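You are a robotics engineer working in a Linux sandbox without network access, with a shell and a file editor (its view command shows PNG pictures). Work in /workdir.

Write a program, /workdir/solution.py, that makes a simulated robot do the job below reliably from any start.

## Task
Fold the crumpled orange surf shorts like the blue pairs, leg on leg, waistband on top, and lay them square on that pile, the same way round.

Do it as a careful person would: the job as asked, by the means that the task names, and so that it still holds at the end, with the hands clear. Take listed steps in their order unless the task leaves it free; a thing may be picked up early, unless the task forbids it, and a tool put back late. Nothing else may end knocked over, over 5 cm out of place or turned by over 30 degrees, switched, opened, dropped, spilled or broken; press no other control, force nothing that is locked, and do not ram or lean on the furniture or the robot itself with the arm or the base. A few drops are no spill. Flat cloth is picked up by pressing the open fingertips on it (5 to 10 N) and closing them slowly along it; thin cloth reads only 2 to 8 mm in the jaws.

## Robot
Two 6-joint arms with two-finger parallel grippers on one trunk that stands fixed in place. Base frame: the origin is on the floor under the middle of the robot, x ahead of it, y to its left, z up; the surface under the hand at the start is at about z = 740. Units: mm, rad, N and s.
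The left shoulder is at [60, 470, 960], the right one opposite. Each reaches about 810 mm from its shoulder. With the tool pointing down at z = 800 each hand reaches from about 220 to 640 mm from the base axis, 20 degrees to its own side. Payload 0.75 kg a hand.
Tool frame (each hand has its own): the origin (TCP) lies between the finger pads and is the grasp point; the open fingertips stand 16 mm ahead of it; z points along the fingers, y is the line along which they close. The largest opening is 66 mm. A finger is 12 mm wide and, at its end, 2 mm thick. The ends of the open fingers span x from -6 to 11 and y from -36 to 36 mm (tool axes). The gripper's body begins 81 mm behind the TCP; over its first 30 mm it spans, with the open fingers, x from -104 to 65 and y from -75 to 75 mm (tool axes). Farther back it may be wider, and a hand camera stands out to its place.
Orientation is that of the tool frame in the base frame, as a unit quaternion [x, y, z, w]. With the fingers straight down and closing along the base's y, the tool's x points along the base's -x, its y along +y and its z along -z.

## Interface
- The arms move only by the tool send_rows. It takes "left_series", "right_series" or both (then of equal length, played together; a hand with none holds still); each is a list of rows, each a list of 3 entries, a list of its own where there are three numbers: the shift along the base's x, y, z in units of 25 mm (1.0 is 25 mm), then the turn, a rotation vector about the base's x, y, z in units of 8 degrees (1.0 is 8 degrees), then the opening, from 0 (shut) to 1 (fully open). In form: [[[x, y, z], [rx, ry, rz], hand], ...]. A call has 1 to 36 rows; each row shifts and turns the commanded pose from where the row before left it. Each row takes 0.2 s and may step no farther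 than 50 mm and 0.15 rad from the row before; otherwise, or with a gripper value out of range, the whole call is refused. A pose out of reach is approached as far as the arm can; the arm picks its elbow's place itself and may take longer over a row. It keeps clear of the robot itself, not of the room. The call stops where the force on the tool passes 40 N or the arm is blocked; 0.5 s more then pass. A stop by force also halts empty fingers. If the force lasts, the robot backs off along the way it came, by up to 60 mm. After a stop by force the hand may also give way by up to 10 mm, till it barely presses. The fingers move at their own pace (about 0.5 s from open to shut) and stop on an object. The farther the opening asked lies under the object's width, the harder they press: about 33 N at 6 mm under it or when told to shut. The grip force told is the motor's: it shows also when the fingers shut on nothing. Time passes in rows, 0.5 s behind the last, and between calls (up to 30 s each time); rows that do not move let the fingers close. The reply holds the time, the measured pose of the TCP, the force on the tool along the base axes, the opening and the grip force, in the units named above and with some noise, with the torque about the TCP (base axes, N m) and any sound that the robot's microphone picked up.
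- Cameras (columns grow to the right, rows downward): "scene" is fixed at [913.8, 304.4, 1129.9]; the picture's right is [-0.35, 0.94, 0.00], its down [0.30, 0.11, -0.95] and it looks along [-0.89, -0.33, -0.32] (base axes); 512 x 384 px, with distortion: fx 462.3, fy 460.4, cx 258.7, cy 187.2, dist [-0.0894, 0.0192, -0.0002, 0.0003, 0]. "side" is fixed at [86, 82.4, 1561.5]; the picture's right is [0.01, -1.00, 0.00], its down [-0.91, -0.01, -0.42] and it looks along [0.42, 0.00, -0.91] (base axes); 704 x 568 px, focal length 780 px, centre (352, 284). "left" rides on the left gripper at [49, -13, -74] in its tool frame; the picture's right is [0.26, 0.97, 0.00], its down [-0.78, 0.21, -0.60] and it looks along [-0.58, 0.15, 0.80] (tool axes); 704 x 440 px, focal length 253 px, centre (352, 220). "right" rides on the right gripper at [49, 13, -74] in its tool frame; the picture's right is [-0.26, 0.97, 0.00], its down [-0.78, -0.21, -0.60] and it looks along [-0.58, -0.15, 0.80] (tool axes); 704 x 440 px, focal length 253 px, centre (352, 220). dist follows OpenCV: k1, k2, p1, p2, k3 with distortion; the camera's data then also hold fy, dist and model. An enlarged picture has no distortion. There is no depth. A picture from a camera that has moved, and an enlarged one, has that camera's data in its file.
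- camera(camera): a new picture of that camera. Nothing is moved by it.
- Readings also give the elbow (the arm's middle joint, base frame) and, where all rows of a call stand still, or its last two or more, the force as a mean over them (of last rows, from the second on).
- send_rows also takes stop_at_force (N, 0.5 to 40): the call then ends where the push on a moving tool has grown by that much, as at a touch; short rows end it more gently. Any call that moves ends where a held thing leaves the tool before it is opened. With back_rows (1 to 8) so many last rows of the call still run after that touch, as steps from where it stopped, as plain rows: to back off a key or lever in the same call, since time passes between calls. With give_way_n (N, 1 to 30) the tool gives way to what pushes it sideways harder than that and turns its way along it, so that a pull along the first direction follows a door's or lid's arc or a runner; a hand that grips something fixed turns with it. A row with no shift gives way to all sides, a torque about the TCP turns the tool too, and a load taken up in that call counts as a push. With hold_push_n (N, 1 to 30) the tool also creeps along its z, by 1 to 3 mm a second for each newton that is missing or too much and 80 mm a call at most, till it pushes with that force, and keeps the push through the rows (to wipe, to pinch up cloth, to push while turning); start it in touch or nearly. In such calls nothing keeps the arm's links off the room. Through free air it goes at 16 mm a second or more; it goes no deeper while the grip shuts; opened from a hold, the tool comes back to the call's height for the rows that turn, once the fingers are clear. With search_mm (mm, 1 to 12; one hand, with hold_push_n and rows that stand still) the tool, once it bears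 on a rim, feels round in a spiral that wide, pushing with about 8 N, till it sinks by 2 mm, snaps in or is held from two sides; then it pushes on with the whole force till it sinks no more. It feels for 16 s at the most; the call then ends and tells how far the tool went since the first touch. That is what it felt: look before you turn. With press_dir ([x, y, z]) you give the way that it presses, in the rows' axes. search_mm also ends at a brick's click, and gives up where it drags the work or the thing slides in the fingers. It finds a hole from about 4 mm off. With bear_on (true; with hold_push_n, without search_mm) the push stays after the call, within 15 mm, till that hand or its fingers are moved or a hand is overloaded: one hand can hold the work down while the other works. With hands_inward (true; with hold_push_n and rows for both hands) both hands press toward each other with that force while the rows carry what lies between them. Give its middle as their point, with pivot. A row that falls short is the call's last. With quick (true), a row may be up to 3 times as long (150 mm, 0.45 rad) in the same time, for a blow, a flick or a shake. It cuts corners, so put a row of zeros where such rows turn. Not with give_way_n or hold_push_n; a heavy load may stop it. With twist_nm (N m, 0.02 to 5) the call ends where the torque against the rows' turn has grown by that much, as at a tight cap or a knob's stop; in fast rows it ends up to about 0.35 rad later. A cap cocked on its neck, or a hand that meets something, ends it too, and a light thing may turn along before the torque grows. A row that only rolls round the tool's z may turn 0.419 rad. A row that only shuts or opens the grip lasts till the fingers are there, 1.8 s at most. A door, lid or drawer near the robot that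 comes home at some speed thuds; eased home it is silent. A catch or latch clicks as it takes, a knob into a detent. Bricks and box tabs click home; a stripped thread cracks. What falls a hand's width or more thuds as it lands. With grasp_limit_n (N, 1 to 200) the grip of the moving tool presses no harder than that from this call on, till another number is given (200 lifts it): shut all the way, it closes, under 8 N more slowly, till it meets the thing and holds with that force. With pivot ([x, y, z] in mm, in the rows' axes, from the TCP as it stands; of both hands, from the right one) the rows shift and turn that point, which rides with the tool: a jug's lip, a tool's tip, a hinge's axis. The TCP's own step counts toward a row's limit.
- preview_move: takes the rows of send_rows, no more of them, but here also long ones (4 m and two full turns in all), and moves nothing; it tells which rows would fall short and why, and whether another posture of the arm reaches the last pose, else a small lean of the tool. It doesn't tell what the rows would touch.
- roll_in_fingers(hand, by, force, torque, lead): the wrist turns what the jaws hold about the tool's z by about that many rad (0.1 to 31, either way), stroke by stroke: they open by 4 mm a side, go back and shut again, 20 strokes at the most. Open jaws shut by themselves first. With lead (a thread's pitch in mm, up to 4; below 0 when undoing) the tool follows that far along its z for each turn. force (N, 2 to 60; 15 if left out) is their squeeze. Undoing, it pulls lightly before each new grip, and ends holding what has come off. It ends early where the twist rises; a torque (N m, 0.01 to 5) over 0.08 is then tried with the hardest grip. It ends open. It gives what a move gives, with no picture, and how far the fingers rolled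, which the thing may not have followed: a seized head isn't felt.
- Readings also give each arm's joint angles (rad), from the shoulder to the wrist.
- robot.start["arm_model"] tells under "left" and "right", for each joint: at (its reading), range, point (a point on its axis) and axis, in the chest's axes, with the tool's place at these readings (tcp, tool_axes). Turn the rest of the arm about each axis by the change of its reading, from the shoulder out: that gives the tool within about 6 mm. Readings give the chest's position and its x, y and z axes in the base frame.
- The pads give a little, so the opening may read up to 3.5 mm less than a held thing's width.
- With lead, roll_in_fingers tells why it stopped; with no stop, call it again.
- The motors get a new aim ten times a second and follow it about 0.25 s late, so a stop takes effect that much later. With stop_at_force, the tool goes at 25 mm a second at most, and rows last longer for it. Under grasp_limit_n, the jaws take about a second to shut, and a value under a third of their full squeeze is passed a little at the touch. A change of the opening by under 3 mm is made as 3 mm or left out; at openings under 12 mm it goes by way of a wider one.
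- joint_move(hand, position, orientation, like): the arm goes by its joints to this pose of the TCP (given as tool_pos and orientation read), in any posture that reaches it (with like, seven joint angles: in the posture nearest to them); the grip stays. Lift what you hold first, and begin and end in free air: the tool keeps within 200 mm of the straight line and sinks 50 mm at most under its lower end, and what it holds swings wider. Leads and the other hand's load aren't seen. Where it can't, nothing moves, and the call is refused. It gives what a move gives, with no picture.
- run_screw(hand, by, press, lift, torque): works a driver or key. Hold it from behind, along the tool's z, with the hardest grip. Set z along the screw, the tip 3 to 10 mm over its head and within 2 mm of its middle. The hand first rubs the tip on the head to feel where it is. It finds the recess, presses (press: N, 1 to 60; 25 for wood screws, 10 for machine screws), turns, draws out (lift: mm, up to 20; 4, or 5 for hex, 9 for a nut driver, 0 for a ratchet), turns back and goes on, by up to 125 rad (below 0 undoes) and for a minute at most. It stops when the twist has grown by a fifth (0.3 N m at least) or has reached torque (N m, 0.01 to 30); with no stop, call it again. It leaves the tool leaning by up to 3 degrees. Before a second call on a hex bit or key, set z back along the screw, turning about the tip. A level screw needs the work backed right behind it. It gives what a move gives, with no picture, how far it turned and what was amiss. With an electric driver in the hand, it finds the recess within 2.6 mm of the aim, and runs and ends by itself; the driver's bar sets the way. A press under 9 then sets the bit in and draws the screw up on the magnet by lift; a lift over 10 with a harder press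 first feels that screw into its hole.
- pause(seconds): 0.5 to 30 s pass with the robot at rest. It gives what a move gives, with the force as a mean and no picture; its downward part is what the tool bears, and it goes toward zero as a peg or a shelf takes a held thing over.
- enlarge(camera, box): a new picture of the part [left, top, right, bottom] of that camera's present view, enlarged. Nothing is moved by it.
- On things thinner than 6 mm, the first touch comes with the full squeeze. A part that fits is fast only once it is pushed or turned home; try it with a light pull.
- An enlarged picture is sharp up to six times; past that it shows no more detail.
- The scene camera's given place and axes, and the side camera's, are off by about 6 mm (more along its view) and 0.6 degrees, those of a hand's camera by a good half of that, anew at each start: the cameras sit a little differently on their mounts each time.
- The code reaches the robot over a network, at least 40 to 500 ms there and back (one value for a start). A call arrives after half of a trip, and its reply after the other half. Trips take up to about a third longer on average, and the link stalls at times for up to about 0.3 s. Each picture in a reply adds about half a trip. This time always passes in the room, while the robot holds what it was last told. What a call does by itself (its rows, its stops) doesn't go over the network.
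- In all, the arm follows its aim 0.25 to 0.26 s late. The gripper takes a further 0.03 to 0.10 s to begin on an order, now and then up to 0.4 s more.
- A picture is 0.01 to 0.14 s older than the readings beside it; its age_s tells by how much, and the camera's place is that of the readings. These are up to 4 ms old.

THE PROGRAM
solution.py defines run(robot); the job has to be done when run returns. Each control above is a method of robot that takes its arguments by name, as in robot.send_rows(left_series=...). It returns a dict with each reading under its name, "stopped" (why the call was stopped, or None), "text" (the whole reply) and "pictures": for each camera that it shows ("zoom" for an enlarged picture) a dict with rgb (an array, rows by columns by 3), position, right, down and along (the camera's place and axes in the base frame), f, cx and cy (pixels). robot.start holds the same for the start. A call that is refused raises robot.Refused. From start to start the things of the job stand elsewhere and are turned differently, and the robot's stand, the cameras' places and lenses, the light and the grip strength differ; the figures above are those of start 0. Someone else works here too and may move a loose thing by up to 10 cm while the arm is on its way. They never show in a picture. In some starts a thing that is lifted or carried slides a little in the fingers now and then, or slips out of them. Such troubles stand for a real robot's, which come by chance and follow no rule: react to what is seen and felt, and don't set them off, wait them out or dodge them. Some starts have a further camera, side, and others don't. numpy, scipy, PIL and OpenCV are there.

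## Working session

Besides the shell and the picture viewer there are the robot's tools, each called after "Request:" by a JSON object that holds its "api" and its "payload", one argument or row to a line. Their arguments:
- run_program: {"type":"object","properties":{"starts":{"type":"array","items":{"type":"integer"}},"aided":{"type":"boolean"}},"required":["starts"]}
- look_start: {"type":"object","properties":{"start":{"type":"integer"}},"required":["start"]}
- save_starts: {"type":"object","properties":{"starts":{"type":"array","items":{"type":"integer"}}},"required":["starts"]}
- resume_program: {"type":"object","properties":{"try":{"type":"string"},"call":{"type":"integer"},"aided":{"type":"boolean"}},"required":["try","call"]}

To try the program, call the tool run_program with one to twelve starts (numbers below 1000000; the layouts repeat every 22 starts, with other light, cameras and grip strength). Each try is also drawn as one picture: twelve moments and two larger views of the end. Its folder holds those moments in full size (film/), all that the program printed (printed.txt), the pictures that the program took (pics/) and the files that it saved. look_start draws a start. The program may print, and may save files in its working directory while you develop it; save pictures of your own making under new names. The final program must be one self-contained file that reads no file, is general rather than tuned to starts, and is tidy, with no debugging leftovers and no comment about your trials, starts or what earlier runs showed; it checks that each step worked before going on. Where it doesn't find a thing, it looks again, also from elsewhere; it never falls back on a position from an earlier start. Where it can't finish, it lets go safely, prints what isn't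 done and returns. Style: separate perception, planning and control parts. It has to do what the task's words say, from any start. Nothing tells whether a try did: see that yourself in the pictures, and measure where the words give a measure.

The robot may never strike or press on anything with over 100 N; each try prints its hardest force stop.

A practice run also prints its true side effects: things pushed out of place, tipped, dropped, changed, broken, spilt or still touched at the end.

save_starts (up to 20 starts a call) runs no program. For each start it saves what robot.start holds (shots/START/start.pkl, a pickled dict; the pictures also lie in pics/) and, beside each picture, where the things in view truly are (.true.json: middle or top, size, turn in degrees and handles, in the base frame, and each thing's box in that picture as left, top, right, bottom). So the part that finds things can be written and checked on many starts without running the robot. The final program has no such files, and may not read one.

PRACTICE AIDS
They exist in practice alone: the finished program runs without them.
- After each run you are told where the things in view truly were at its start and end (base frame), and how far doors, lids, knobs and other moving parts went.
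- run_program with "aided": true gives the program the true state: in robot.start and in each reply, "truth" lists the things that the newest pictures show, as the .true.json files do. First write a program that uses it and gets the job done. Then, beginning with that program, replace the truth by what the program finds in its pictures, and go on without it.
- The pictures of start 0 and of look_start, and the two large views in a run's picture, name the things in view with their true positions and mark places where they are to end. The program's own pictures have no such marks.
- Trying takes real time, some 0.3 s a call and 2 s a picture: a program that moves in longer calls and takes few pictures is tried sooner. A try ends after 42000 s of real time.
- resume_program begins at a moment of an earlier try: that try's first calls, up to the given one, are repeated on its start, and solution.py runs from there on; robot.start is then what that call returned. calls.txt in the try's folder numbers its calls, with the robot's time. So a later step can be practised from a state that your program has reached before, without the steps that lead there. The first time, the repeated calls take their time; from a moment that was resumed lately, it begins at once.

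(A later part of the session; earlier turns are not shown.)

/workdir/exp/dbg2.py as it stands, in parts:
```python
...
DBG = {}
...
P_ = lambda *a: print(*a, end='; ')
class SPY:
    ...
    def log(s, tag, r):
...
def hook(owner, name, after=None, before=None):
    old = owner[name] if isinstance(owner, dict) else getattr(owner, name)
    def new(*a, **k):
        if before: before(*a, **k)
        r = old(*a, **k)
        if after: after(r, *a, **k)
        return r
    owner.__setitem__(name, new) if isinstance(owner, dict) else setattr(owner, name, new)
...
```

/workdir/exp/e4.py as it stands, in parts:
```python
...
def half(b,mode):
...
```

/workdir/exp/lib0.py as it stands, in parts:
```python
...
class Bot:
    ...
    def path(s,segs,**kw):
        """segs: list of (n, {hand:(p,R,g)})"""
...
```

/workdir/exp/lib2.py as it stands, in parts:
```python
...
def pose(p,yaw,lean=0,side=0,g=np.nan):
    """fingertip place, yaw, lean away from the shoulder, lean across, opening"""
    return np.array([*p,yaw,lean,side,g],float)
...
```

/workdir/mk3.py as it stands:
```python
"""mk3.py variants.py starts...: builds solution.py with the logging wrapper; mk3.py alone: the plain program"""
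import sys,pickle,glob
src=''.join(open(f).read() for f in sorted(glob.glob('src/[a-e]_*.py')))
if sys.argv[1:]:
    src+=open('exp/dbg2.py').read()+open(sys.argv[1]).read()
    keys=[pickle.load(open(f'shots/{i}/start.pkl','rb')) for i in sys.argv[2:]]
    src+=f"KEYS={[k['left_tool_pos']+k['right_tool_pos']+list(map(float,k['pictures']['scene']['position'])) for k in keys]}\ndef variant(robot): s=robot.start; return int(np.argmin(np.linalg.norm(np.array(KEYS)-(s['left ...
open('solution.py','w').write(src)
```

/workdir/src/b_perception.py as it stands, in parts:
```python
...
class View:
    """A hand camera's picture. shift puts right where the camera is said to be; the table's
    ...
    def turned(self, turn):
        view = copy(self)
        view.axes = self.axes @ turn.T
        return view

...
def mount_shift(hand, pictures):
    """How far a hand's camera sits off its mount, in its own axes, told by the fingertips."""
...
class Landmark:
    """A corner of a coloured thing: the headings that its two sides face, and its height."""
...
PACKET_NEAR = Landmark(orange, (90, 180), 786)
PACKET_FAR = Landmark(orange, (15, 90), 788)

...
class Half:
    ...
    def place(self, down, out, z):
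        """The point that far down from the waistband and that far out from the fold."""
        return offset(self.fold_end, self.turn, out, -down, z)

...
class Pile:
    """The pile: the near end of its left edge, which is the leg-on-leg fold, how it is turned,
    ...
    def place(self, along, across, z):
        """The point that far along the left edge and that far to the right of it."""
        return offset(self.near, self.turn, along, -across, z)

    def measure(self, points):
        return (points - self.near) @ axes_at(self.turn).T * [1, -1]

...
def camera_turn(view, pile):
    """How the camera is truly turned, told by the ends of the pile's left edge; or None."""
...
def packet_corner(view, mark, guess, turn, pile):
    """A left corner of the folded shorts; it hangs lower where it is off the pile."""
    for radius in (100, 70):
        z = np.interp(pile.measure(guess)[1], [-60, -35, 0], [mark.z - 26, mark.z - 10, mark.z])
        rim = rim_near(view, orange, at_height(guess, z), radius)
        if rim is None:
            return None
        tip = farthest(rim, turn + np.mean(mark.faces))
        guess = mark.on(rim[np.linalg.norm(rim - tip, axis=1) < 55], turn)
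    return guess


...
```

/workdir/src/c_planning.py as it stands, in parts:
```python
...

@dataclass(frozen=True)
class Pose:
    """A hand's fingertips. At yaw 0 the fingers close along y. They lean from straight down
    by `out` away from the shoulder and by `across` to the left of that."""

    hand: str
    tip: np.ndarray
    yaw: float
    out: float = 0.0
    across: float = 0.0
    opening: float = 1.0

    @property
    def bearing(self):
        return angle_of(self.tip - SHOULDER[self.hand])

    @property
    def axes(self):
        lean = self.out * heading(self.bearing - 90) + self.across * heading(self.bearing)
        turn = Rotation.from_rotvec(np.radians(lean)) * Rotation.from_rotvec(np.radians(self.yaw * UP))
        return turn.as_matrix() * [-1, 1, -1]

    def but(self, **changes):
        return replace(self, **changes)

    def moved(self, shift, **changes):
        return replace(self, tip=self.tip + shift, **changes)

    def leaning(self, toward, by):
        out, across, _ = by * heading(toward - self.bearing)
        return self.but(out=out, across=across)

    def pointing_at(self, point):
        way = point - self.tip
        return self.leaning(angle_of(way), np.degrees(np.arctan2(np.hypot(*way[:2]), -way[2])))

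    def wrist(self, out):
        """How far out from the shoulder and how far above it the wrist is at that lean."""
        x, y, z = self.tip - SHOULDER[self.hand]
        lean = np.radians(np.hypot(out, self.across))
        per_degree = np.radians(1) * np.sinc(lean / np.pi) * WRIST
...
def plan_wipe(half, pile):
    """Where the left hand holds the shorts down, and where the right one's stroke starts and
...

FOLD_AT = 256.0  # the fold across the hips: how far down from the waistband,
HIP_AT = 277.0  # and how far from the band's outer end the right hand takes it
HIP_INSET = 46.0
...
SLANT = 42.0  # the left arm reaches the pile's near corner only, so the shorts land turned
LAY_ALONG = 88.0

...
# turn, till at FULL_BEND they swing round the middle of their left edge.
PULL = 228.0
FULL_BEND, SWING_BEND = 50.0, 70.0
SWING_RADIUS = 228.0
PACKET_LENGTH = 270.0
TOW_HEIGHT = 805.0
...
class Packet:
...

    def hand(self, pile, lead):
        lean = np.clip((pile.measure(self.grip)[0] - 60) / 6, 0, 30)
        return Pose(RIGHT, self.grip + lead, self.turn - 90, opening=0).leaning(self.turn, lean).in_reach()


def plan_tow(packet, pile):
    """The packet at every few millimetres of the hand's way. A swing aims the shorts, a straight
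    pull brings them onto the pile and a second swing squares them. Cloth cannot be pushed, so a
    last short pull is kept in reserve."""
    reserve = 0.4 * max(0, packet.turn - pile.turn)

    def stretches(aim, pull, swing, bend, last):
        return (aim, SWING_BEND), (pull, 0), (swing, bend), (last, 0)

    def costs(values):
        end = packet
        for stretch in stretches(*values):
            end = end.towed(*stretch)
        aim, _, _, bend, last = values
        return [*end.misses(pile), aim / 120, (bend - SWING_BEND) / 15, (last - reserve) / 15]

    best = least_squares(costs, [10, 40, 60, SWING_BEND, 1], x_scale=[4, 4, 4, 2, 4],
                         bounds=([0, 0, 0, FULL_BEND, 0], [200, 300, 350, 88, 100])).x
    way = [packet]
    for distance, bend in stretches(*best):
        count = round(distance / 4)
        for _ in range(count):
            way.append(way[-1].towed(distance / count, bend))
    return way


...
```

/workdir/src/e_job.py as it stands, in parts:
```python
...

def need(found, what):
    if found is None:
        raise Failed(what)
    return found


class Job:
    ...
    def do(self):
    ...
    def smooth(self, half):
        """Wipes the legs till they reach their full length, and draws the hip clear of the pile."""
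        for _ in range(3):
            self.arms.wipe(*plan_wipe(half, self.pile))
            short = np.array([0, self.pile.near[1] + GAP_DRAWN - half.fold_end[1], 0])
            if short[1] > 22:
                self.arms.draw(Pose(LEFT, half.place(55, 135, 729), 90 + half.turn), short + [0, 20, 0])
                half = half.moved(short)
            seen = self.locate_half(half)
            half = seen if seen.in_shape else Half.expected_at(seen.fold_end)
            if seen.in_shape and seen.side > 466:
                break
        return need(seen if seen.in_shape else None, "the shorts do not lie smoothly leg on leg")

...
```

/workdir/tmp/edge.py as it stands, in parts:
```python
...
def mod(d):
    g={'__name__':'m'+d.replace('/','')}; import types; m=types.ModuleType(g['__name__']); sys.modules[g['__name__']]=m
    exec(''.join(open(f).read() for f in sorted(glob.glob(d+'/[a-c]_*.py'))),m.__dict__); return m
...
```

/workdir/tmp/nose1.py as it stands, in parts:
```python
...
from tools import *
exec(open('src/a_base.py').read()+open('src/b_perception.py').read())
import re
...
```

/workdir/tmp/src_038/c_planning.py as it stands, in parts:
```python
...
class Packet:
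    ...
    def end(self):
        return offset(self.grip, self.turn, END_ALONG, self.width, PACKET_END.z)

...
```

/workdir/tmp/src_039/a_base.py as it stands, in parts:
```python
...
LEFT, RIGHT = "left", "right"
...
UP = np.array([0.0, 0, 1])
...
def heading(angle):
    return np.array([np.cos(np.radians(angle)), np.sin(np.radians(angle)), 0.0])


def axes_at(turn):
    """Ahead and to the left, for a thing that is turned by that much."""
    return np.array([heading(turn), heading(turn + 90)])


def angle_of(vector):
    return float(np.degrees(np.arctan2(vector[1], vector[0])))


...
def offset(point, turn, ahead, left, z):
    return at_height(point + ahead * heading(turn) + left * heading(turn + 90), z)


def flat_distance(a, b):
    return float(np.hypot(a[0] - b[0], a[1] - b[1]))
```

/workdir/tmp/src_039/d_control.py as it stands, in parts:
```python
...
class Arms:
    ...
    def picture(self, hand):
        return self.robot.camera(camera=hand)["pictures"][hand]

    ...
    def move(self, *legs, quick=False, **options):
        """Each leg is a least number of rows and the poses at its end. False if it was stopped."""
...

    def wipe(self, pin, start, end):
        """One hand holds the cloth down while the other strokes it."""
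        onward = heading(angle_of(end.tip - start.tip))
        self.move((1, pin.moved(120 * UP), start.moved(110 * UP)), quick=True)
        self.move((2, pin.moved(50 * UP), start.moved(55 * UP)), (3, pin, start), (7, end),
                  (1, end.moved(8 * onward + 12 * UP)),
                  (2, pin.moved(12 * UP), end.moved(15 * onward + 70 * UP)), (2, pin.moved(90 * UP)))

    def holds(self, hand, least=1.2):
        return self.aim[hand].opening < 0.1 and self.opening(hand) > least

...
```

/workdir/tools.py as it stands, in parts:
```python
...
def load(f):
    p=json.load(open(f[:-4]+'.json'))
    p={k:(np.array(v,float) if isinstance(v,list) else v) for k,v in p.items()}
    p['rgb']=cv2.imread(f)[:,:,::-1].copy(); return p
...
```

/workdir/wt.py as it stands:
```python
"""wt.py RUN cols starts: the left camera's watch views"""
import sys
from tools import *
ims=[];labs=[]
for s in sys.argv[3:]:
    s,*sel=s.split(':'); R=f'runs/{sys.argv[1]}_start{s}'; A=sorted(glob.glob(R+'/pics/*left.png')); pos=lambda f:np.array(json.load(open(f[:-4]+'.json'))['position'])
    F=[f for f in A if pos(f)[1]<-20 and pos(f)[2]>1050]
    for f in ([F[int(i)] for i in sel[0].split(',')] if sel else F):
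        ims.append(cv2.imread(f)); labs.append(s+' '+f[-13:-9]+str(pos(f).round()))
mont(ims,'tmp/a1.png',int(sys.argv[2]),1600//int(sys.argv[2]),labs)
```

View /workdir/tmp/a2.png

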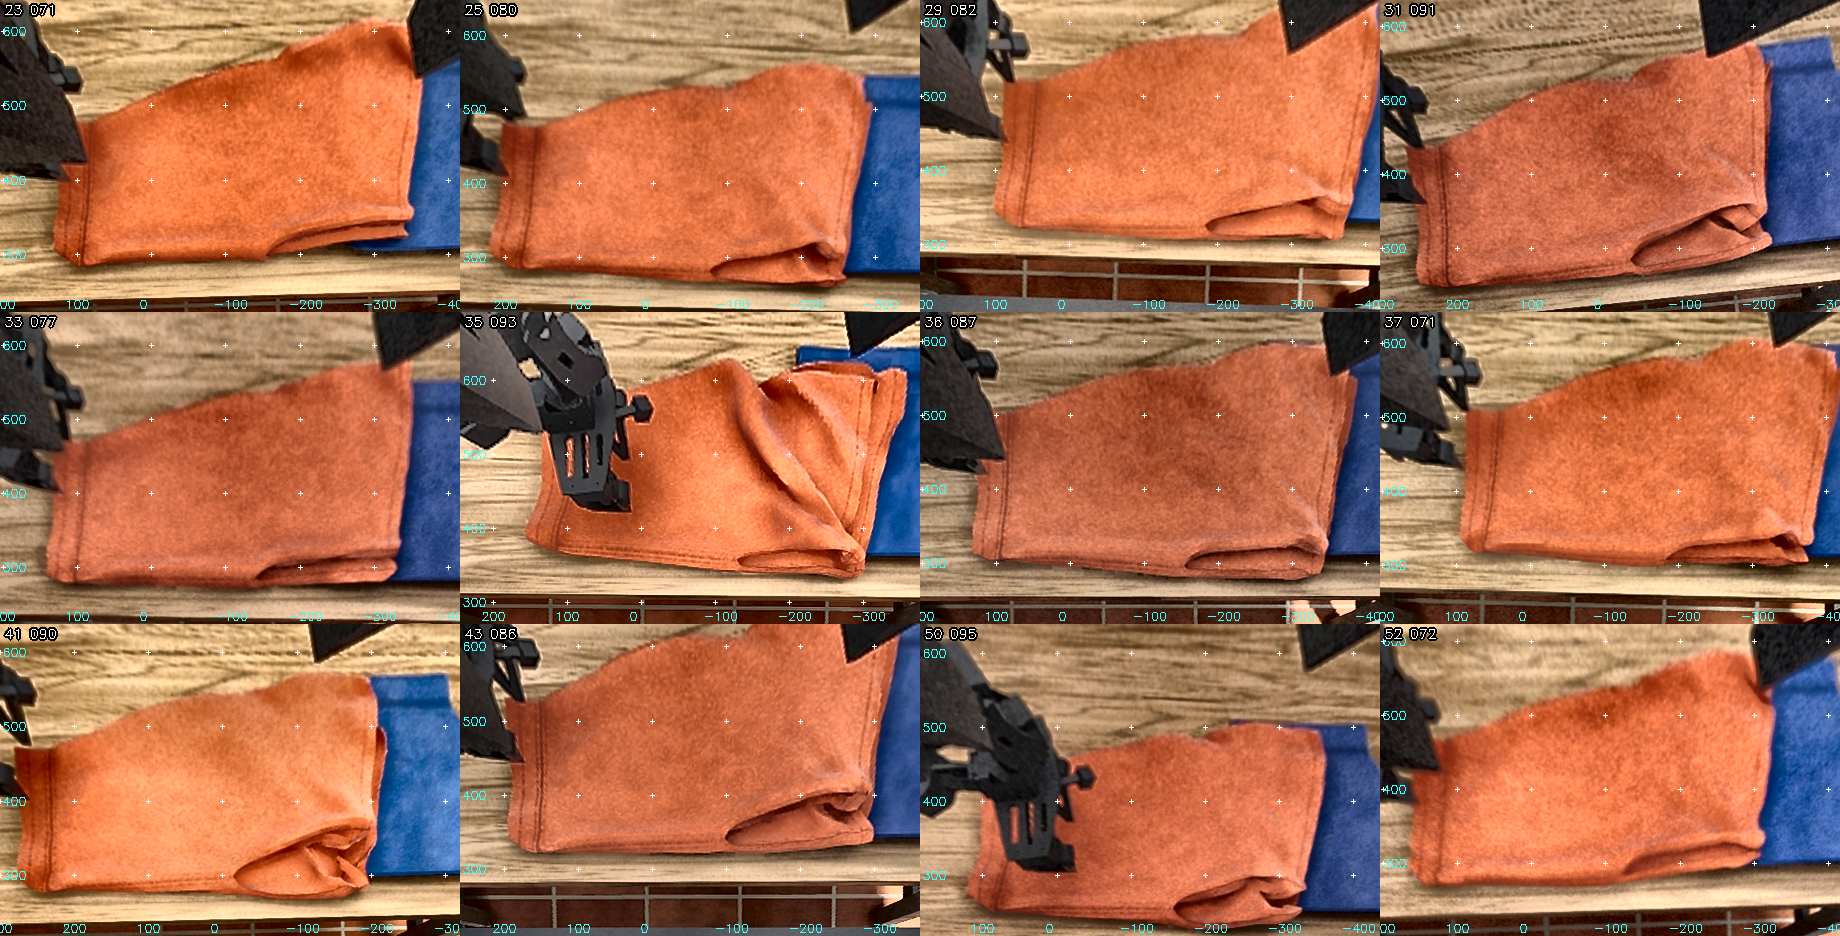

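View /workdir/tmp/a1.png

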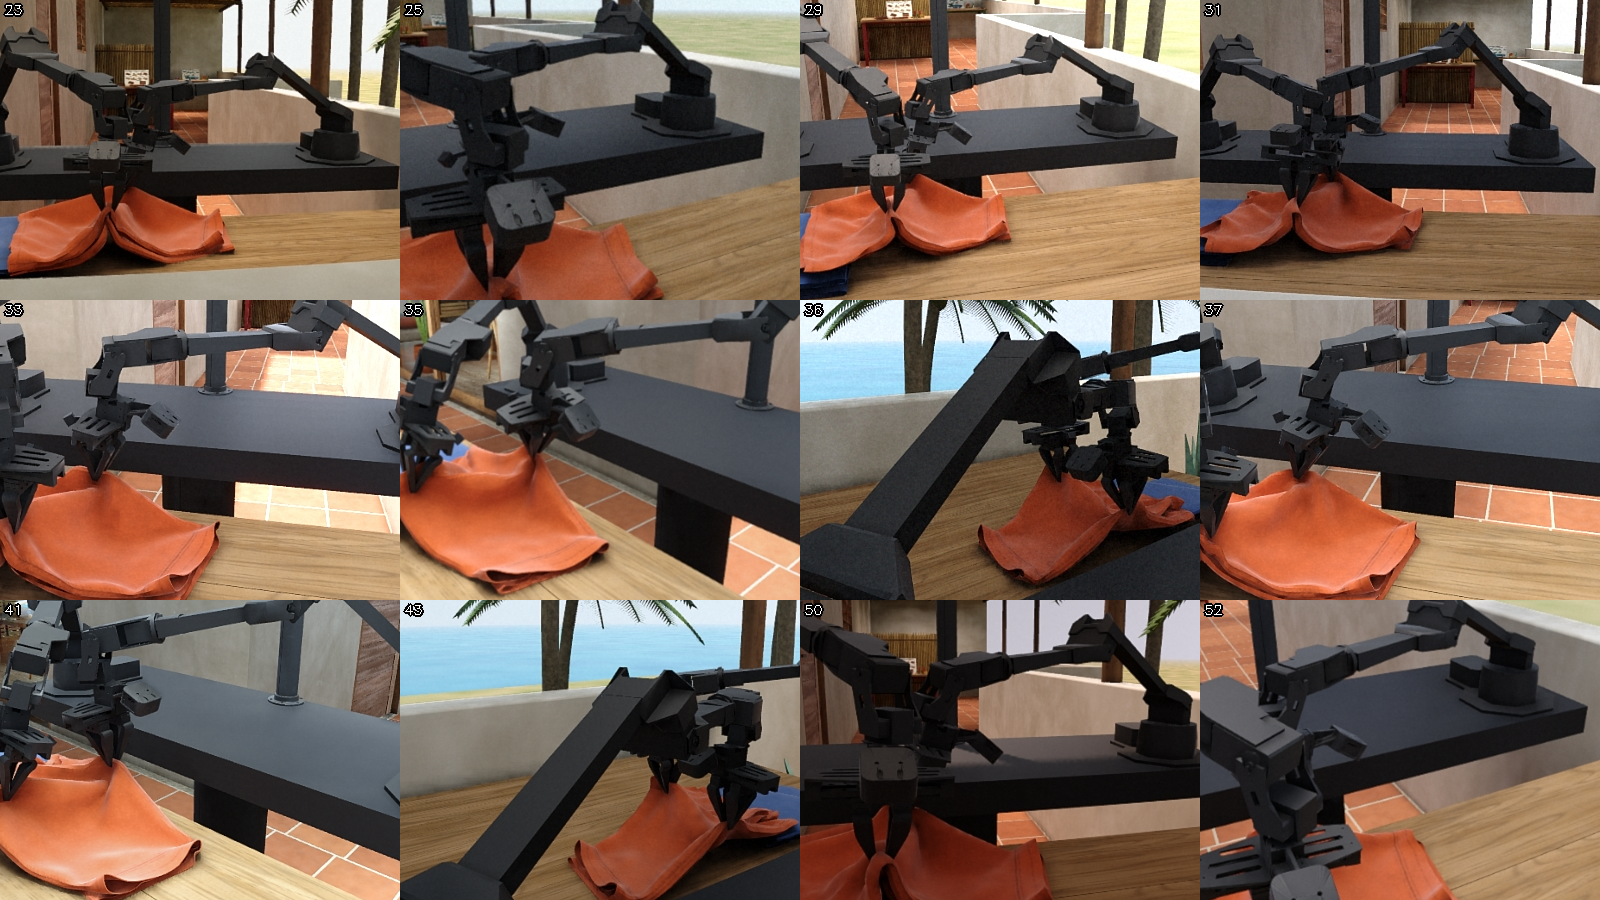

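```bash
cd /workdir && cat tmp/hp.py; echo ----; cat tmp/hp2.py; python - <<'E'
import json,glob,re,numpy as np
for R in sorted(glob.glob('runs/03[4-9]_start*')+glob.glob('runs/040_start*')):
    s=open(R+'/printed.txt').read()
    try: L=[json.loads(l) for l in open(R+'/log.jsonl')]
    except: continue
    T=[t for l in L for t in l.get('truth',[]) if t['name'].startswith('orange')]
    if not T: continue
    t=T[-1]; c=np.array(t['own_corners'])
    m=re.findall(r'pinch lean \d+ (\S+) (\S+); span \d+ (\S+) (\S+); laid (\S+);',s)
    print(R[5:].ljust(14),m[-1] if m else s[-150:].replace('\n',' '),'dO %.0f dW %.0f open %.2f top %.0f'%(np.linalg.norm(c[0]-c[1]),np.linalg.norm(c[2]-c[3]),t['lies_open'],t['top_z']), 'LETGO'*s.count('LET GO'))
E
```

```text
import sys; sys.path.insert(0,'.')
from tools import *
import os
from scipy.spatial.transform import Rotation as Rot
def tip(d,h): return np.array(d[h+'_tool_pos'])+16*Rot.from_quat(d[h+'_orientation']).as_matrix()[:,2]
for R in sorted(sum([glob.glob(g) for g in sys.argv[1:]],[]),key=lambda r:(int(r.split('start')[1]),r)):
    if not os.path.exists(R+'/log.jsonl'): continue
    L=[json.loads(l) for l in open(R+'/log.jsonl')]
    L=[d for d in L if 'aim' in d and 'right_opening' in d]
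    ks=[k for k,d in enumerate(L) if k and d['aim']['right'][6]==0 and L[k-1]['aim']['right'][6]>.7 and L[k-1]['aim']['left'][6]>.5]
    for k in ks:
        d=L[k]; A=Rot.from_quat(d['right_orientation']).as_matrix()
        print(R[5:].ljust(12),'aim',np.round(d['aim']['right'][:6]),' '.join('%.1f/%.0f'%(e['right_opening'],e['right_grip_force']) for e in L[k:k+5] if e['aim']['right'][6]==0))
----
import sys; sys.path.insert(0,'.')
from tools import *
import os
from scipy.spatial.transform import Rotation as Rot
def tip(d,h): return np.array(d[h+'_tool_pos'])+16*Rot.from_quat(d[h+'_orientation']).as_matrix()[:,2]
I=lambda v:' '.join('%4.0f'%x for x in np.ravel(v))
rows=[]
for R in sorted(sum([glob.glob(g) for g in sys.argv[1:]],[]),key=lambda r:(int(r.split('start')[1]),r)):
    if not os.path.exists(R+'/log.jsonl'): continue
    L=[json.loads(l) for l in open(R+'/log.jsonl')]; t=None
    for d in L:
        o=[x for x in d.get('truth',[]) if x['name'].startswith('orange')]; t=o[0] if o else t; d['t']=t; d['fresh']=bool(o)
    L=[d for d in L if 'aim' in d and 'right_opening' in d]
    ks=[k for k,d in enumerate(L) if k and d['aim']['right'][6]==0 and L[k-1]['aim']['right'][6]>.7 and L[k-1]['aim']['left'][6]>.5]
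    for k in ks:
        a,b=L[k-1],L[k]
        if not a['t']: continue
        c=[e for e in L[k:k+4] if e['aim']['right'][6]==0 and e['aim']['right'][2]>790][:1] or [b]; c=c[0]
        A,B=np.array(a['t']['own_corners']),np.array(b['t']['own_corners']); H=np.array(b['aim']['right'][:3])
        rows.append((c['right_opening'],R[5:].ljust(12)+' op %.1f %.1f'%(b['right_opening'],c['right_opening'])+' slide'+I((tip(b,'right')-H)[:2])+' | O0-H'+I(A[0]-H)+' d'+I((B-A)[0,:2])+' | O1-H'+I(A[1]-H)+' d'+I((B-A)[1,:2])+' | W-H'+I((A[2]-H)[:2])+I((A[3]-H)[:2])+' d'+I((B-A)[2,:2])+I((B-A)[3,:2])))
for r in sorted(rows): print(r[1])
034_start0      240 -28 top 818 t 127.5;    draw S 232 58 by 0 20: seen -11 298 -25 308 | O0 148 292, O1 185 278, W2 271 156, W3 265 137, N 240 -28 top 818 t 134.4;  dO 39 dW 40 open 0.30 top 818 
034_start11       half turn 9 N 298 92 W 18 185 area 125 out 296 283 263 258 | err N -9 4 W 30 71 O 485 169 , 299 204 dW 133 top 804 open 0.49; left N 0 -5 gap 335;  dO 194 dW 134 open 0.49 top 804 
034_start13     N 199 -83 top 810 t 199.0;    draw F 45 140 by -20 0: seen -8 274 -47 318 | O0 176 277, O1 197 259, W2 273 50, W3 260 92, N 198 -79 top 811 t 205.2;  dO 27 dW 50 open 0.31 top 811 
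034_start14     readings are from after;    draw F 45 140 by -20 0: seen -8 327 -26 289 | O0 151 267, O1 172 263, W2 290 150, W3 294 140, N 270 -32 top 814 t 137.6;  dO 22 dW 35 open 0.31 top 814 
034_start15    204 -30 top 820 t 112.8;    draw F 45 140 by -20 0: seen -31 277 -35 309 | O0 142 299, O1 178 292, W2 266 137, W3 252 121, N 198 -31 top 820 t 118.7;  dO 37 dW 38 open 0.29 top 820 
034_start18    196 -42 top 822 t 145.0;    draw O 150 250 by 0 20: seen -34 277 -28 305 | O0 162 276, O1 218 244, W2 226 142, W3 249 131, N 197 -40 top 821 t 152.2;  dO 64 dW 39 open 0.30 top 821 
034_start19     245 -37 top 819 t 113.6;    draw S 236 51 by 0 20: seen -19 309 -36 287 | O0 174 253, O1 199 251, W2 274 148, W3 268 133, N 246 -37 top 819 t 119.6;  dO 28 dW 38 open 0.30 top 819 
034_start21    , 465 196 dW 18 top 806 open 0.44; left N 3 -4 gap 306; uH 319 CH 303 -130 , 606 -120 lean 3 -2; F 0 1 18 shut 154.2 [7.9, 4.0]; up 156.0 [6.5, 4.0];  dO 66 dW 35 open 0.43 top 806 
034_start4      227 -25 top 820 t 137.1;    draw S 224 63 by 0 20: seen -32 295 -32 314 | O0 146 277, O1 178 266, W2 266 154, W3 264 150, N 228 -26 top 820 t 144.2;  dO 34 dW 34 open 0.30 top 820 
034_start6     194 -38 top 816 t 144.2;    draw O 150 250 by 0 20: seen -59 284 -36 302 | O0 183 244, O1 210 217, W2 251 138, W3 247 145, N 197 -29 top 816 t 151.4;  dO 41 dW 35 open 0.29 top 816 
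034_start7      247 -29 top 813 t 161.2;    draw O 150 250 by 0 20: seen -7 298 -26 317 | O0 119 319, O1 148 310, W2 290 148, W3 280 128, N 246 -29 top 813 t 168.2;  dO 36 dW 35 open 0.31 top 813 
034_start9      194 -39 top 821 t 138.0;    draw S 200 40 by 0 20: seen -46 279 -32 330 | O0 160 282, O1 205 255, W2 256 119, W3 245 118, N 194 -40 top 820 t 144.8;  dO 53 dW 37 open 0.31 top 820 
036_start1      11 1 2 40 46; pile 294 -254 err 6 5, 9 -2, -1 -6; waist True 4.0/33; pinch lean 10 4.0/33 3.4/33; LET GO; Not done: the shorts do not lie leg on leg  dO 31 dW 36 open 0.47 top 788 LETGO
036_start11    iant 10 1 2 0 46; pile 294 -254 err 1 6, 3 2, 5 -8; waist True 5.3/14; pinch lean 12 5.3/14 3.4/4; LET GO; Not done: the shorts do not lie leg on leg  dO 203 dW 72 open 0.56 top 775 LETGO
036_start13     pile 344 -204 err 8 8, 2 -1, -1 -8; draw -21 -163; waist True 4.6/24; pinch lean 0 4.6/24 4.6/24; LET GO; Not done: the shorts do not lie leg on leg  dO 25 dW 17 open 0.45 top 809 LETGO
036_start14     pile 294 -254 err 9 7, 10 -4, -2 -11; draw 13 -119; waist True 4.8/29; pinch lean 0 4.8/29 8.7/3; LET GO; Not done: the shorts do not lie leg on leg  dO 26 dW 29 open 0.49 top 783 LETGO
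036_start15    riant 6 2 2 0 46; pile 294 -254 err 6 4, 7 -2, -1 -7; waist True 4.2/5; pinch lean 0 4.2/5 6.8/14; LET GO; Not done: the shorts do not lie leg on leg  dO 24 dW 36 open 0.45 top 783 LETGO
036_start18    t 7 1 2 40 46; pile 294 -254 err -10 12, 3 9, 9 -7; waist True 4.3/29; pinch lean 0 4.3/30 6.6/15; LET GO; Not done: the shorts do not lie leg on leg  dO 25 dW 33 open 0.48 top 782 LETGO
036_start19     46; pile 294 -154 err 1 20, 5 7, 6 -5; draw 0 -119; waist True 6.3/2; pinch lean 6 6.3/3 10.5/20; LET GO; Not done: the shorts do not lie leg on leg  dO 40 dW 32 open 0.46 top 813 LETGO
036_start21    O 466 297 side 478 | err N -12 0 W -5 10 O 453 264 , 470 239 dW 19 top 814; wipe z 762; draw 0 84; LET GO; Not done: the shorts do not lie leg on leg  dO 32 dW 31 open 0.49 top 815 LETGO
036_start3     ('11.2/24', '8.7/24', '10.6/24', '7.3/22', '7.3/22') dO 25 dW 30 open 0.32 top 812 LETGOLETGO
036_start6     le 294 -254 err -12 10, 1 9, 10 -7; LET GO; LET GO; waist True 4.2/31; pinch lean 0 4.2/32 3.8/32; LET GO; Not done: the shorts do not lie leg on leg  dO 34 dW 32 open 0.48 top 787 LETGOLETGOLETGO
036_start7     294 -254 err 9 2, 7 -6, -5 -11; waist True 3.5/29; pinch lean 0 3.5/29 6.2/20; PILE MOVED 57 -5 2; LET GO; Not done: the shorts do not lie leg on leg  dO 21 dW 34 open 0.46 top 785 LETGO
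036_start9     46; pile 294 -154 err 1 19, 6 5, -1 2; draw -1 -93; waist True 5.2/12; pinch lean 2 4.4/32 3.1/32; LET GO; Not done: the shorts do not lie leg on leg  dO 44 dW 35 open 0.48 top 803 LETGO
037_start1     ('8.1/28', '9.2/32', '4.5/33', '7.4/26', '7.0/25') dO 15 dW 36 open 0.30 top 816 LETGO
037_start11    /14; pinch lean 12 5.7/15 4.6/4; 385>377 F-4 1.9; 397>383 F3 1.9; 409>396 F-1 1.9; 421>404 F6 1.9; LET GO; Not done: the shorts do not lie leg on leg  dO 152 dW 130 open 0.47 top 792 LETGO
037_start13    r 8 8, 1 -2, -1 -8; draw -21 -163; waist True 4.6/24; pinch lean 0 4.6/24 4.9/15; 385>364 F-2 4.2; LET GO; Not done: the shorts do not lie leg on leg  dO 16 dW 29 open 0.43 top 814 LETGO
037_start14    r 9 7, 9 -4, -2 -11; draw 13 -119; waist True 4.5/29; pinch lean 0 4.5/29 5.3/20; 385>370 F-3 5.0; LET GO; Not done: the shorts do not lie leg on leg  dO 55 dW 34 open 0.43 top 793 LETGO
037_start15    ('10.0/20', '12.2/20', '8.8/18', '10.4/16', '6.2/7') dO 35 dW 55 open 0.30 top 821 LETGO
037_start18    -11 12, 2 9, 9 -7; waist True 3.9/30; pinch lean 0 3.9/29 3.9/33; 385>373 F-4 3.9; 397>380 F7 3.9; LET GO; Not done: the shorts do not lie leg on leg  dO 19 dW 34 open 0.44 top 793 LETGO
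037_start19    ('8.8/19', '10.5/19', '4.0/21', '8.2/15', '7.8/14') dO 40 dW 30 open 0.31 top 817 
037_start21    rr 15 10, 8 -7, -6 -11; draw 0 -88; waist True 5.0/22; pinch lean 0 5.0/22 4.7/33; 385>348 F7 4.3; LET GO; Not done: the shorts do not lie leg on leg  dO 65 dW 113 open 0.36 top 804 LETGO
037_start4     ('7.2/19', '7.5/23', '6.5/17', '7.0/20', '6.5/19') dO 63 dW 37 open 0.30 top 819 LETGO
037_start6     ('3.8/33', '4.2/33', '3.5/33', '3.8/33', '3.8/33') dO 389 dW 367 open 0.50 top 809 LETGOLETGOLETGO
037_start7     ('8.1/7', '6.9/24', '7.2/5', '6.7/24', '6.0/21') dO 42 dW 35 open 0.32 top 817 LETGO
037_start9     ('5.0/21', '10.7/29', '4.2/32', '8.0/21', '7.8/19') dO 70 dW 31 open 0.30 top 815 
038_start1     ('9.2/31', '7.6/30', '7.4/25', '7.0/28', '7.0/28') dO 29 dW 40 open 0.30 top 818 
038_start11    ('8.4/10', '8.7/18', '8.4/10', '8.0/17', '8.0/16') dO 24 dW 40 open 0.31 top 812 LETGO
038_start13    ('4.9/3', '11.8/24', '2.3/24', '6.8/19', '6.1/18') dO 35 dW 30 open 0.30 top 809 LETGO
038_start14    ('8.4/29', '8.4/16', '7.3/25', '7.8/15', '7.6/15') dO 26 dW 30 open 0.29 top 811 LETGO
038_start15    ('8.0/16', '9.0/22', '4.2/22', '7.6/20', '7.2/20') dO 22 dW 35 open 0.29 top 816 LETGO
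038_start18    108 t=132.2 stopped in row 1 (left h the force on the tool passed its limit at 49 N (the readings; LET GO; Not done: the shorts do not lie leg on leg  dO 31 dW 28 open 0.45 top 800 LETGO
038_start19    ('9.7/20', '11.8/20', '6.9/14', '8.2/13', '8.6/14') dO 27 dW 33 open 0.30 top 816 LETGO
038_start21    ('8.6/21', '8.3/20', '8.6/20', '6.8/16', '6.8/14') dO 56 dW 39 open 0.30 top 818 LETGO
038_start3     ('8.1/11', '6.7/21', '5.0/3', '6.4/19', '6.2/19') dO 20 dW 45 open 0.30 top 814 LETGO
038_start6     ('7.7/25', '8.0/30', '6.6/21', '7.7/30', '7.3/28') dO 29 dW 35 open 0.28 top 817 LETGO
038_start7     ('8.9/26', '8.0/22', '3.6/33', '7.5/20', '7.2/20') dO 28 dW 36 open 0.30 top 816 LETGO
038_start9     ('9.0/30', '7.8/15', '6.3/22', '7.6/14', '6.9/12') dO 56 dW 32 open 0.30 top 816 
039_start18    ('3.5/33', '8.6/33', '3.5/33', '7.4/29', '7.0/29') dO 32 dW 32 open 0.29 top 815 
039_start20    ('10.4/25', '10.4/25', '6.8/16', '6.8/15', '6.5/14') dO 36 dW 34 open 0.30 top 818 
039_start22    ('6.3/7', '6.6/26', '3.6/31', '6.3/26', '6.3/25') dO 30 dW 36 open 0.29 top 817 
039_start24    ('3.8/33', '6.8/18', '3.8/34', '6.7/17', '6.7/17') dO 54 dW 31 open 0.30 top 814 
039_start26    ('7.5/21', '10.7/27', '4.6/31', '7.0/16', '6.9/15') dO 44 dW 34 open 0.30 top 816 LETGO
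039_start27    ('7.6/11', '9.0/23', '4.8/23', '7.4/19', '7.4/20') dO 45 dW 32 open 0.29 top 815 LETGO
039_start28    ('4.5/10', '8.8/30', '4.1/8', '7.4/25', '6.8/23') dO 31 dW 44 open 0.28 top 820 LETGO
039_start30    ('8.8/23', '11.1/27', '8.6/23', '10.1/24', '7.8/18') dO 308 dW 135 open 0.36 top 824 
039_start32    ('9.4/32', '10.2/30', '8.2/28', '6.7/20', '6.7/19') dO 31 dW 30 open 0.30 top 815 
039_start34    ('7.0/10', '10.9/19', '3.9/21', '10.1/17', '6.7/10') dO 31 dW 32 open 0.31 top 816 LETGO
039_start38    ('3.8/33', '6.6/27', '3.8/33', '6.6/27', '6.6/27') dO 34 dW 35 open 0.31 top 816 
039_start39    ('3.4/31', '8.7/27', '3.4/31', '7.4/23', '7.1/22') dO 30 dW 33 open 0.29 top 816 
040_start23    ('7.2/6', '8.5/33', '3.5/33', '7.8/32', '7.2/31') dO 26 dW 40 open 0.30 top 817 
040_start25    ('3.6/33', '8.2/15', '3.4/33', '7.0/11', '6.8/11') dO 26 dW 32 open 0.30 top 816 
040_start29    ('3.8/25', '8.3/14', '3.8/26', '8.0/13', '7.3/11') dO 26 dW 34 open 0.31 top 816 
040_start31    ('3.5/33', '8.1/30', '3.5/33', '7.0/27', '4.6/33') dO 56 dW 36 open 0.30 top 817 
040_start33    ('10.2/32', '7.8/30', '9.9/31', '7.4/28', '7.4/28') dO 28 dW 32 open 0.30 top 816 
040_start35    ('4.1/10', '8.4/14', '3.8/10', '7.2/11', '7.2/10') dO 68 dW 26 open 0.31 top 818 LETGO
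040_start36    ('3.4/32', '7.3/21', '3.4/32', '6.8/20', '6.6/18') dO 24 dW 35 open 0.29 top 814 
040_start37    ('3.5/33', '7.4/18', '3.4/33', '6.7/16', '6.6/16') dO 28 dW 40 open 0.29 top 818 
040_start41    ('11.2/31', '7.8/25', '10.5/28', '7.4/25', '7.4/24') dO 46 dW 38 open 0.30 top 816 LETGO
040_start43    ('8.6/25', '10.1/25', '7.6/22', '6.6/16', '6.4/14') dO 41 dW 37 open 0.31 top 817 
040_start50    ('4.0/33', '7.6/24', '3.6/33', '6.5/22', '6.1/19') dO 42 dW 34 open 0.29 top 817 
040_start52    ('7.2/22', '6.9/21', '3.3/31', '6.6/21', '6.3/20') dO 22 dW 43 open 0.30 top 818 
```

```bash
cd /workdir && python - <<'E'
import glob,re,numpy as np
for R in sorted(glob.glob('runs/040_start*')):
    st=np.array(re.findall(r'g (-?\d+) (-?\d+) K (-?\d+) (-?\d+) t(-?\d+) N (-?\d+) (-?\d+)',open(R+'/printed.txt').read()),float)
    l=np.hypot(*(st[:,5:7]-st[:,2:4]).T); print(R[9:],'%.0f'%l[-1],' '.join('%.0f:%+.0f'%(t,x-l[-1]) for t,x in zip(st[:,4],l)))
E
python wt.py 040 4 35:1,-3,-2,-1 43:1,-3,-2,-1 37:1,-3,-2,-1
```

```text
start23 278 51:-27 52:-28 47:-27 38:-27 24:-16 11:-10 -0:+0 -0:+0
start25 276 49:-17 48:-22 35:-19 27:-21 16:-17 5:-15 -1:-1 -0:+0
start29 267 56:-25 57:-21 59:-19 54:-19 40:-14 27:-19 14:-17 1:-11 -2:+0 -2:+0
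start31 266 54:-27 58:-26 63:-25 66:-24 52:-15 37:-1 24:+3 12:-2 5:-2 -0:+0
start33 275 50:-19 49:-23 45:-24 39:-25 25:-15 13:-8 3:-1 -2:+0 -2:+0
start35 280 48:-14 44:-12 40:-17 30:-20 17:-23 4:-24 -3:-18 -5:+0
start36 258 45:-16 32:-7 24:-17 10:-13 -1:-17 -1:+0 -1:+0
start37 240 49:-28 49:-22 46:-22 38:-18 24:-17 11:-9 0:+2 1:-0 1:+0
start41 279 47:-14 47:-19 40:-24 32:-18 21:-7 10:-4 2:+0 -1:+0
start43 297 48:-33 47:-33 34:-28 18:-24 4:-30 -3:-32 -3:-8 -3:+0
start50 259 48:-20 46:-17 46:-20 38:-20 24:-7 11:+1 2:-1 -3:+0
start52 265 56:-20 58:-22 59:-23 50:-20 35:-15 21:-10 9:-6 1:-7 -1:+0 -1:+0
```

View /workdir/tmp/a1.png

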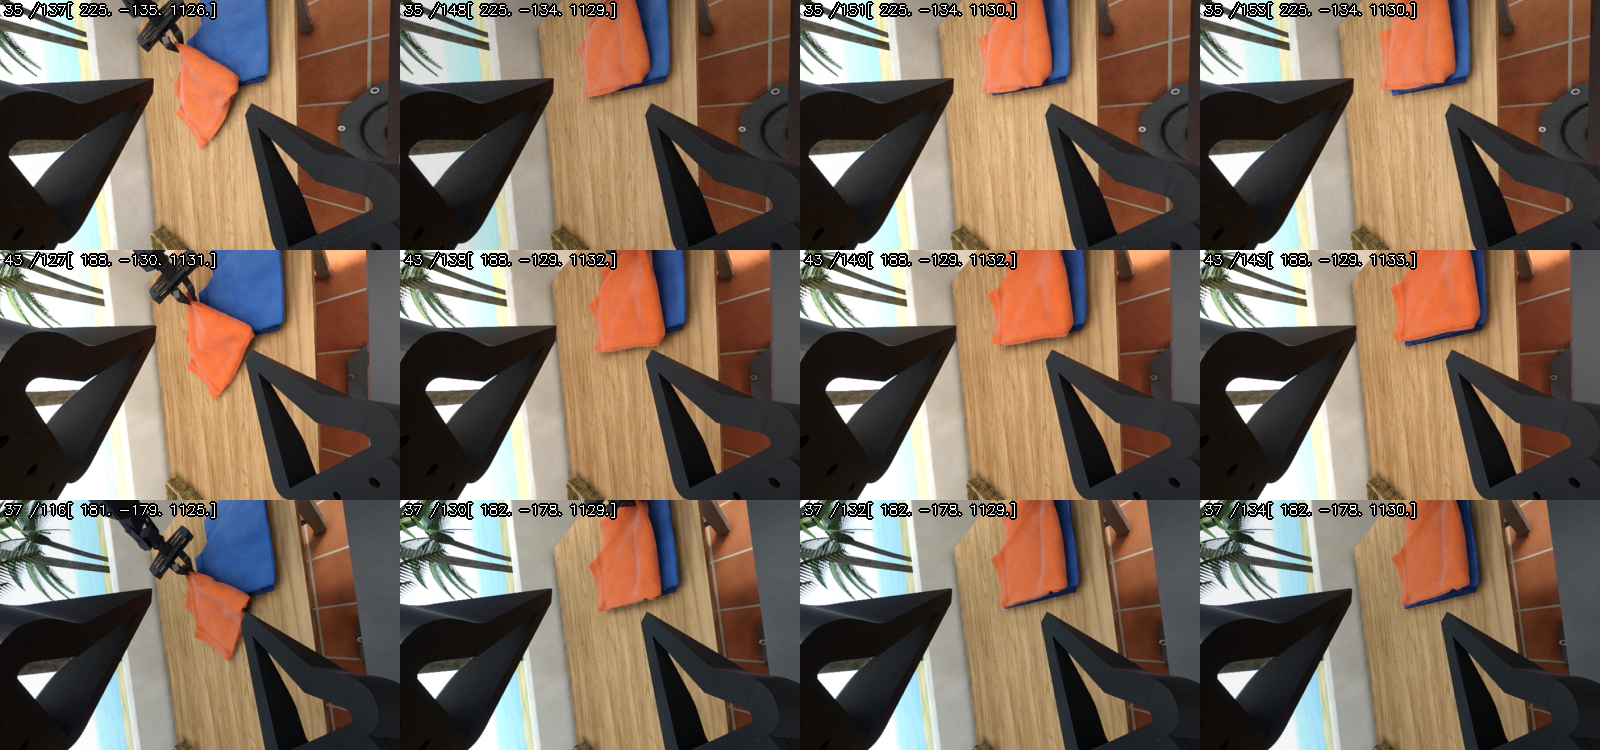

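```bash
cd /workdir && cp -r src tmp/src_040 && python - <<'E'
p='src/c_planning.py'; s=open(p).read()
s=s.replace("PULL = 228.0\nFULL_BEND, SWING_BEND = 50.0, 70.0\nSWING_RADIUS = 228.0\nPACKET_LENGTH = 270.0","PULL = 224.0\nFULL_BEND, SWING_BEND = 44.0, 66.0\nSWING_RADIUS = 226.0")
a=s.index('@dataclass(frozen=True)\nclass Packet'); b=s.index('    def hand(self, pile, lead)')
s=s[:a]+'''@dataclass(frozen=True)
class Packet:
    """The folded shorts in tow: the grip, and the near and far ends of their left edge."""

    grip: np.ndarray
    near: np.ndarray
    far: np.ndarray

    @classmethod
    def laid(cls, grip, span, turn):
        near = offset(grip, turn, -30, span + 18, 0)
        return cls(grip, near, near + FOLD_AT * heading(turn))

    @property
    def turn(self):
        return angle_of(self.far - self.near)

    def placed(self, grip, near):
        """With the grip and the near corner there; the far corner turns along with them."""
        swing = angle_of(near - grip) - angle_of(self.near - self.grip)
        return Packet(grip, near, near + (self.far - self.near)[:2] @ axes_at(swing))

    def towed(self, distance, bend):
        """After the hand has gone that far with that bend; the cloth slackens as it swings."""
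        swing = -np.degrees(distance / SWING_RADIUS) * min(1, bend / FULL_BEND)
        grip = self.grip + distance * np.sinc(swing / 360) * heading(self.turn + PULL - bend + swing / 2)
        return self.placed(grip, grip + np.exp(swing / 1200) * (self.near - self.grip)[:2] @ axes_at(swing))

    def seen_at(self, grip, near, far):
        """Put right by the grip as read, and by the corners where they fit the shorts' shape."""
        if near is None or not 165 < flat_distance(near, grip) < 265:
            return self.placed(grip, self.near + grip - self.grip)
        if far is None or not 205 < flat_distance(near, far) < 320:
            return self.placed(grip, near)
        return Packet(grip, near, far)

    def misses(self, pile):
        """How far the corners are from their places on the pile, each in units of what will do."""
        near, far, grip = pile.measure(np.array([self.near, self.far, self.grip]))
        return np.array([(grip[0] - 28) / 9, (far[0] - 272) / 9, (near[1] - 12) / 6, (far[1] - 14) / 6])

'''+s[b:]
s=s.replace("[200, 300, 350, 88, 100]","[200, 300, 350, 84, 100]")
s=s.replace("LAY_ALONG = 88.0","LAY_ALONG = 80.0").replace("FOLD_AT = 256.0","FOLD_AT = 254.0").replace("HIP_AT = 277.0","HIP_AT = 278.0")
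open(p,'w').write(s)
p='src/b_perception.py'; s=open(p).read()
s=s.replace("PACKET_FAR = Landmark(orange, (15, 90), 788)","PACKET_FAR = Landmark(orange, (15, 90), 796)")
s=s.replace("z = np.interp(pile.measure(guess)[1], [-60, -35, 0], [mark.z - 26, mark.z - 10, mark.z])","z = np.interp(pile.measure(guess)[1], [-70, 0], [755, mark.z])")
open(p,'w').write(s)
p='src/d_control.py'; s=open(p).read()
a=s.index('    def wipe('); b=s.index('    def holds(')
s=s[:a]+'''    def wipe(self, pin, start, end, strokes):
        """One hand holds the cloth down while the other strokes it."""
        onward = heading(angle_of(end.tip - start.tip))
        stroke = [(3, pin, start), (7, end), (1, end.moved(8 * onward + 12 * UP)),
                  (2, end.moved(15 * onward + 70 * UP)), (2, start.moved(55 * UP))]
        self.move((1, pin.moved(120 * UP), start.moved(110 * UP)), quick=True)
        self.move((2, pin.moved(50 * UP), start.moved(55 * UP)), *(strokes * stroke)[:-1],
                  (2, pin.moved(12 * UP)), (2, pin.moved(90 * UP)))

'''+s[b:]
open(p,'w').write(s)
p='src/e_job.py'; s=open(p).read()
s=s.replace("self.arms.wipe(*plan_wipe(half, self.pile))","self.arms.wipe(*plan_wipe(half, self.pile), strokes=STROKES)")
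s=s.replace("\n\ndef need(","\nSTROKES = 2\n\n\ndef need(",1)
open(p,'w').write(s)
E
cat > exp/v1.py <<'E'

def variant_values(k):
    return dict(STROKES=2)
def EXTRA(G):
    def wide(j, half):
        if DBG.get('wide', 0) < 1:
            DBG['wide'] = DBG.get('wide', 0) + 1; m = half.fold_end + [130, -230, 0]; a = j.arms
            a.move((1, Pose(RIGHT, np.array([m[0] - 230, m[1] - 40, 1200]), 15).pointing_at(m + [-140, 0, 0])), quick=True); a.picture(RIGHT)
    hook(Job, 'locate_half', before=wide)
    hook(Arms, 'levelled', lambda r, *a: P_('roll %.1f' % np.degrees(r.pose.axes[2, 1])))
E
python mk3.py exp/v1.py 0 && python dry5.py 22 2>&1 | cut -c1-600 | tail -30
python - <<'E'
import sys; sys.path.insert(0,'/workdir'); sys.path.insert(0,'/workdir/tmp')
from tools import *
from edge import mod
import re
M=mod('src')
for R in sorted(glob.glob('runs/040_start*')):
    txt=open(R+'/printed.txt').read(); st=np.array(re.findall(r'g (-?\d+) (-?\d+) K (-?\d+) (-?\d+) t(-?\d+) N (-?\d+) (-?\d+)',txt),float)
    L=[json.loads(l) for l in open(R+'/log.jsonl')]; b=[x for d in L for x in d.get('truth',[]) if 'blue' in x['name'] and x['centre'][2]>758][0]
    c=np.array(b['centre'],float); t=b['yaw']+90; n=c-139*M.heading(t)+158.5*M.heading(t+90); pile=M.Pile(n,t,n)
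    A=sorted(glob.glob(R+'/pics/*left.png')); pos=lambda f:np.array(json.load(open(f[:-4]+'.json'))['position']); F=[f for f in A if pos(f)[1]<-20 and pos(f)[2]>1050]
    m=M.mount_shift('left',[load(A[1]),load(A[0])]); turn=M.camera_turn(M.View(load(F[0]),m,n[0]-42),pile); out=[]
    for f,s in zip(F[-len(st):],st):
        v=M.View(load(f),m,n[0]-42).turned(turn); K=M.packet_corner(v,M.PACKET_NEAR,pile.place(*s[2:4],0),s[4]+t,pile); N=M.packet_corner(v,M.PACKET_FAR,pile.place(*s[5:7],0),s[4]+t,pile); out.append(M.flat_distance(K,N))
    print(R[9:],'N',pile.measure(N).round(),'far',re.search(r'true \S+ (\S+)',txt)[1],'len %.0f'%out[-1],' '.join('%+.0f'%(x-out[-1]) for x in out))
E
```

```text
== start 22
variant 0 2; pile 294 -254 err 3 6, 3 -2, -4 12; waist True 5.6/0; pinch lean 10 5.6/0 5.6/0; wipe z 762; draw 0 59; 
 half t85 turn -1 x 289 gap 409 W 1 186 O 456 290 side 466 | err N -22 66 W 475 156 O 167 -286 , 167 -286 dW 0 top 825; roll 0.0; pinch lean 0 5.6/0 5.6/0; span 186 5.6/0 5.6/0; laid 5.6/0; 
g 222 120 K 52 3 t47 N 225 -183 L280; g 223 172 K 53 54 t47 N 226 -131 L228; g 201 209 K 45 74 t41 N 237 -92 L176; g 150 219 K 30 55 t28 N 256 -63 L124; g 97 219 K 20 33 t14 N 266 -29 L68; g 57 211 K 15 16 t4 N 268 -1 L28; g 35 206 K 11 9 t-1 N 265 15 L4; 
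 over 18 -29 19 -18 hems 191 true 12 -12 22 -20 off | O 183 297, O 183 297, W 263 168, W 263 168, N 266 -17 top 825 t 132.70000000000002; draw -3 -26; 
 over 18 -29 19 -18 hems 191 true 12 -12 22 -20 off | O 183 297, O 183 297, W 263 168, W 263 168, N 266 -17 top 825 t 140.3; LET GO; Not done: the shorts lie folded on the pile, but differ from it: near edge by 18 mm, far edge by -29 mm, left edge by 19 mm
cpu 11.6
start23 N [290.   4.] far 17 len 263 -11 -11 -9 -8 -1 +2 +2 +0
start25 N [284.   8.] far 3 len 268 -2 -7 -3 -4 -4 -4 +0 +0
start29 N [282.  13.] far 10 len 251 -6 -4 -2 -2 -1 -7 -6 -9 -0 +0
start31 N [279.  18.] far 4 len 255 -13 -12 -11 -9 -4 +8 +12 +2 -2 +0
start33 N [293.  15.] far 10 len 265 -4 -8 -10 -11 -2 +3 +2 -1 +0
start35 N [297.  22.] far 33 len 266 +3 +6 +2 -4 -10 -18 -18 +0
start36 N [264.   7.] far -9 len 244 -1 +7 -1 +1 -8 +2 +0
start37 N [248.   3.] far -27 len 227 -13 -3 -5 -2 -6 +3 +5 +1 +0
start41 N [291.  11.] far 15 len 267 -1 -5 -10 -4 +2 +6 +2 +0
start43 N [292.  16.] far 10 len 279 -18 -18 -12 -9 -25 -30 -9 +0
start50 N [281.  17.] far 4 len 256 -6 -3 -7 -7 +3 +8 -1 +0
start52 N [281.  11.] far 14 len 252 -6 -7 -8 -5 -0 +1 +1 -5 -0 +0
```

```bash
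cd /workdir && sed -i 's/(grip\[0\] - 28) \/ 9, (far\[0\] - 272) \/ 9/(grip[0] - 28) \/ 9, (far[0] - 270) \/ 9/' src/c_planning.py && python mk3.py exp/v1.py 0 && grep -n "far\[0\] - " solution.py
```

```text
809:        return np.array([(grip[0] - 28) / 9, (far[0] - 270) / 9, (near[1] - 12) / 6, (far[1] - 14) / 6])
```

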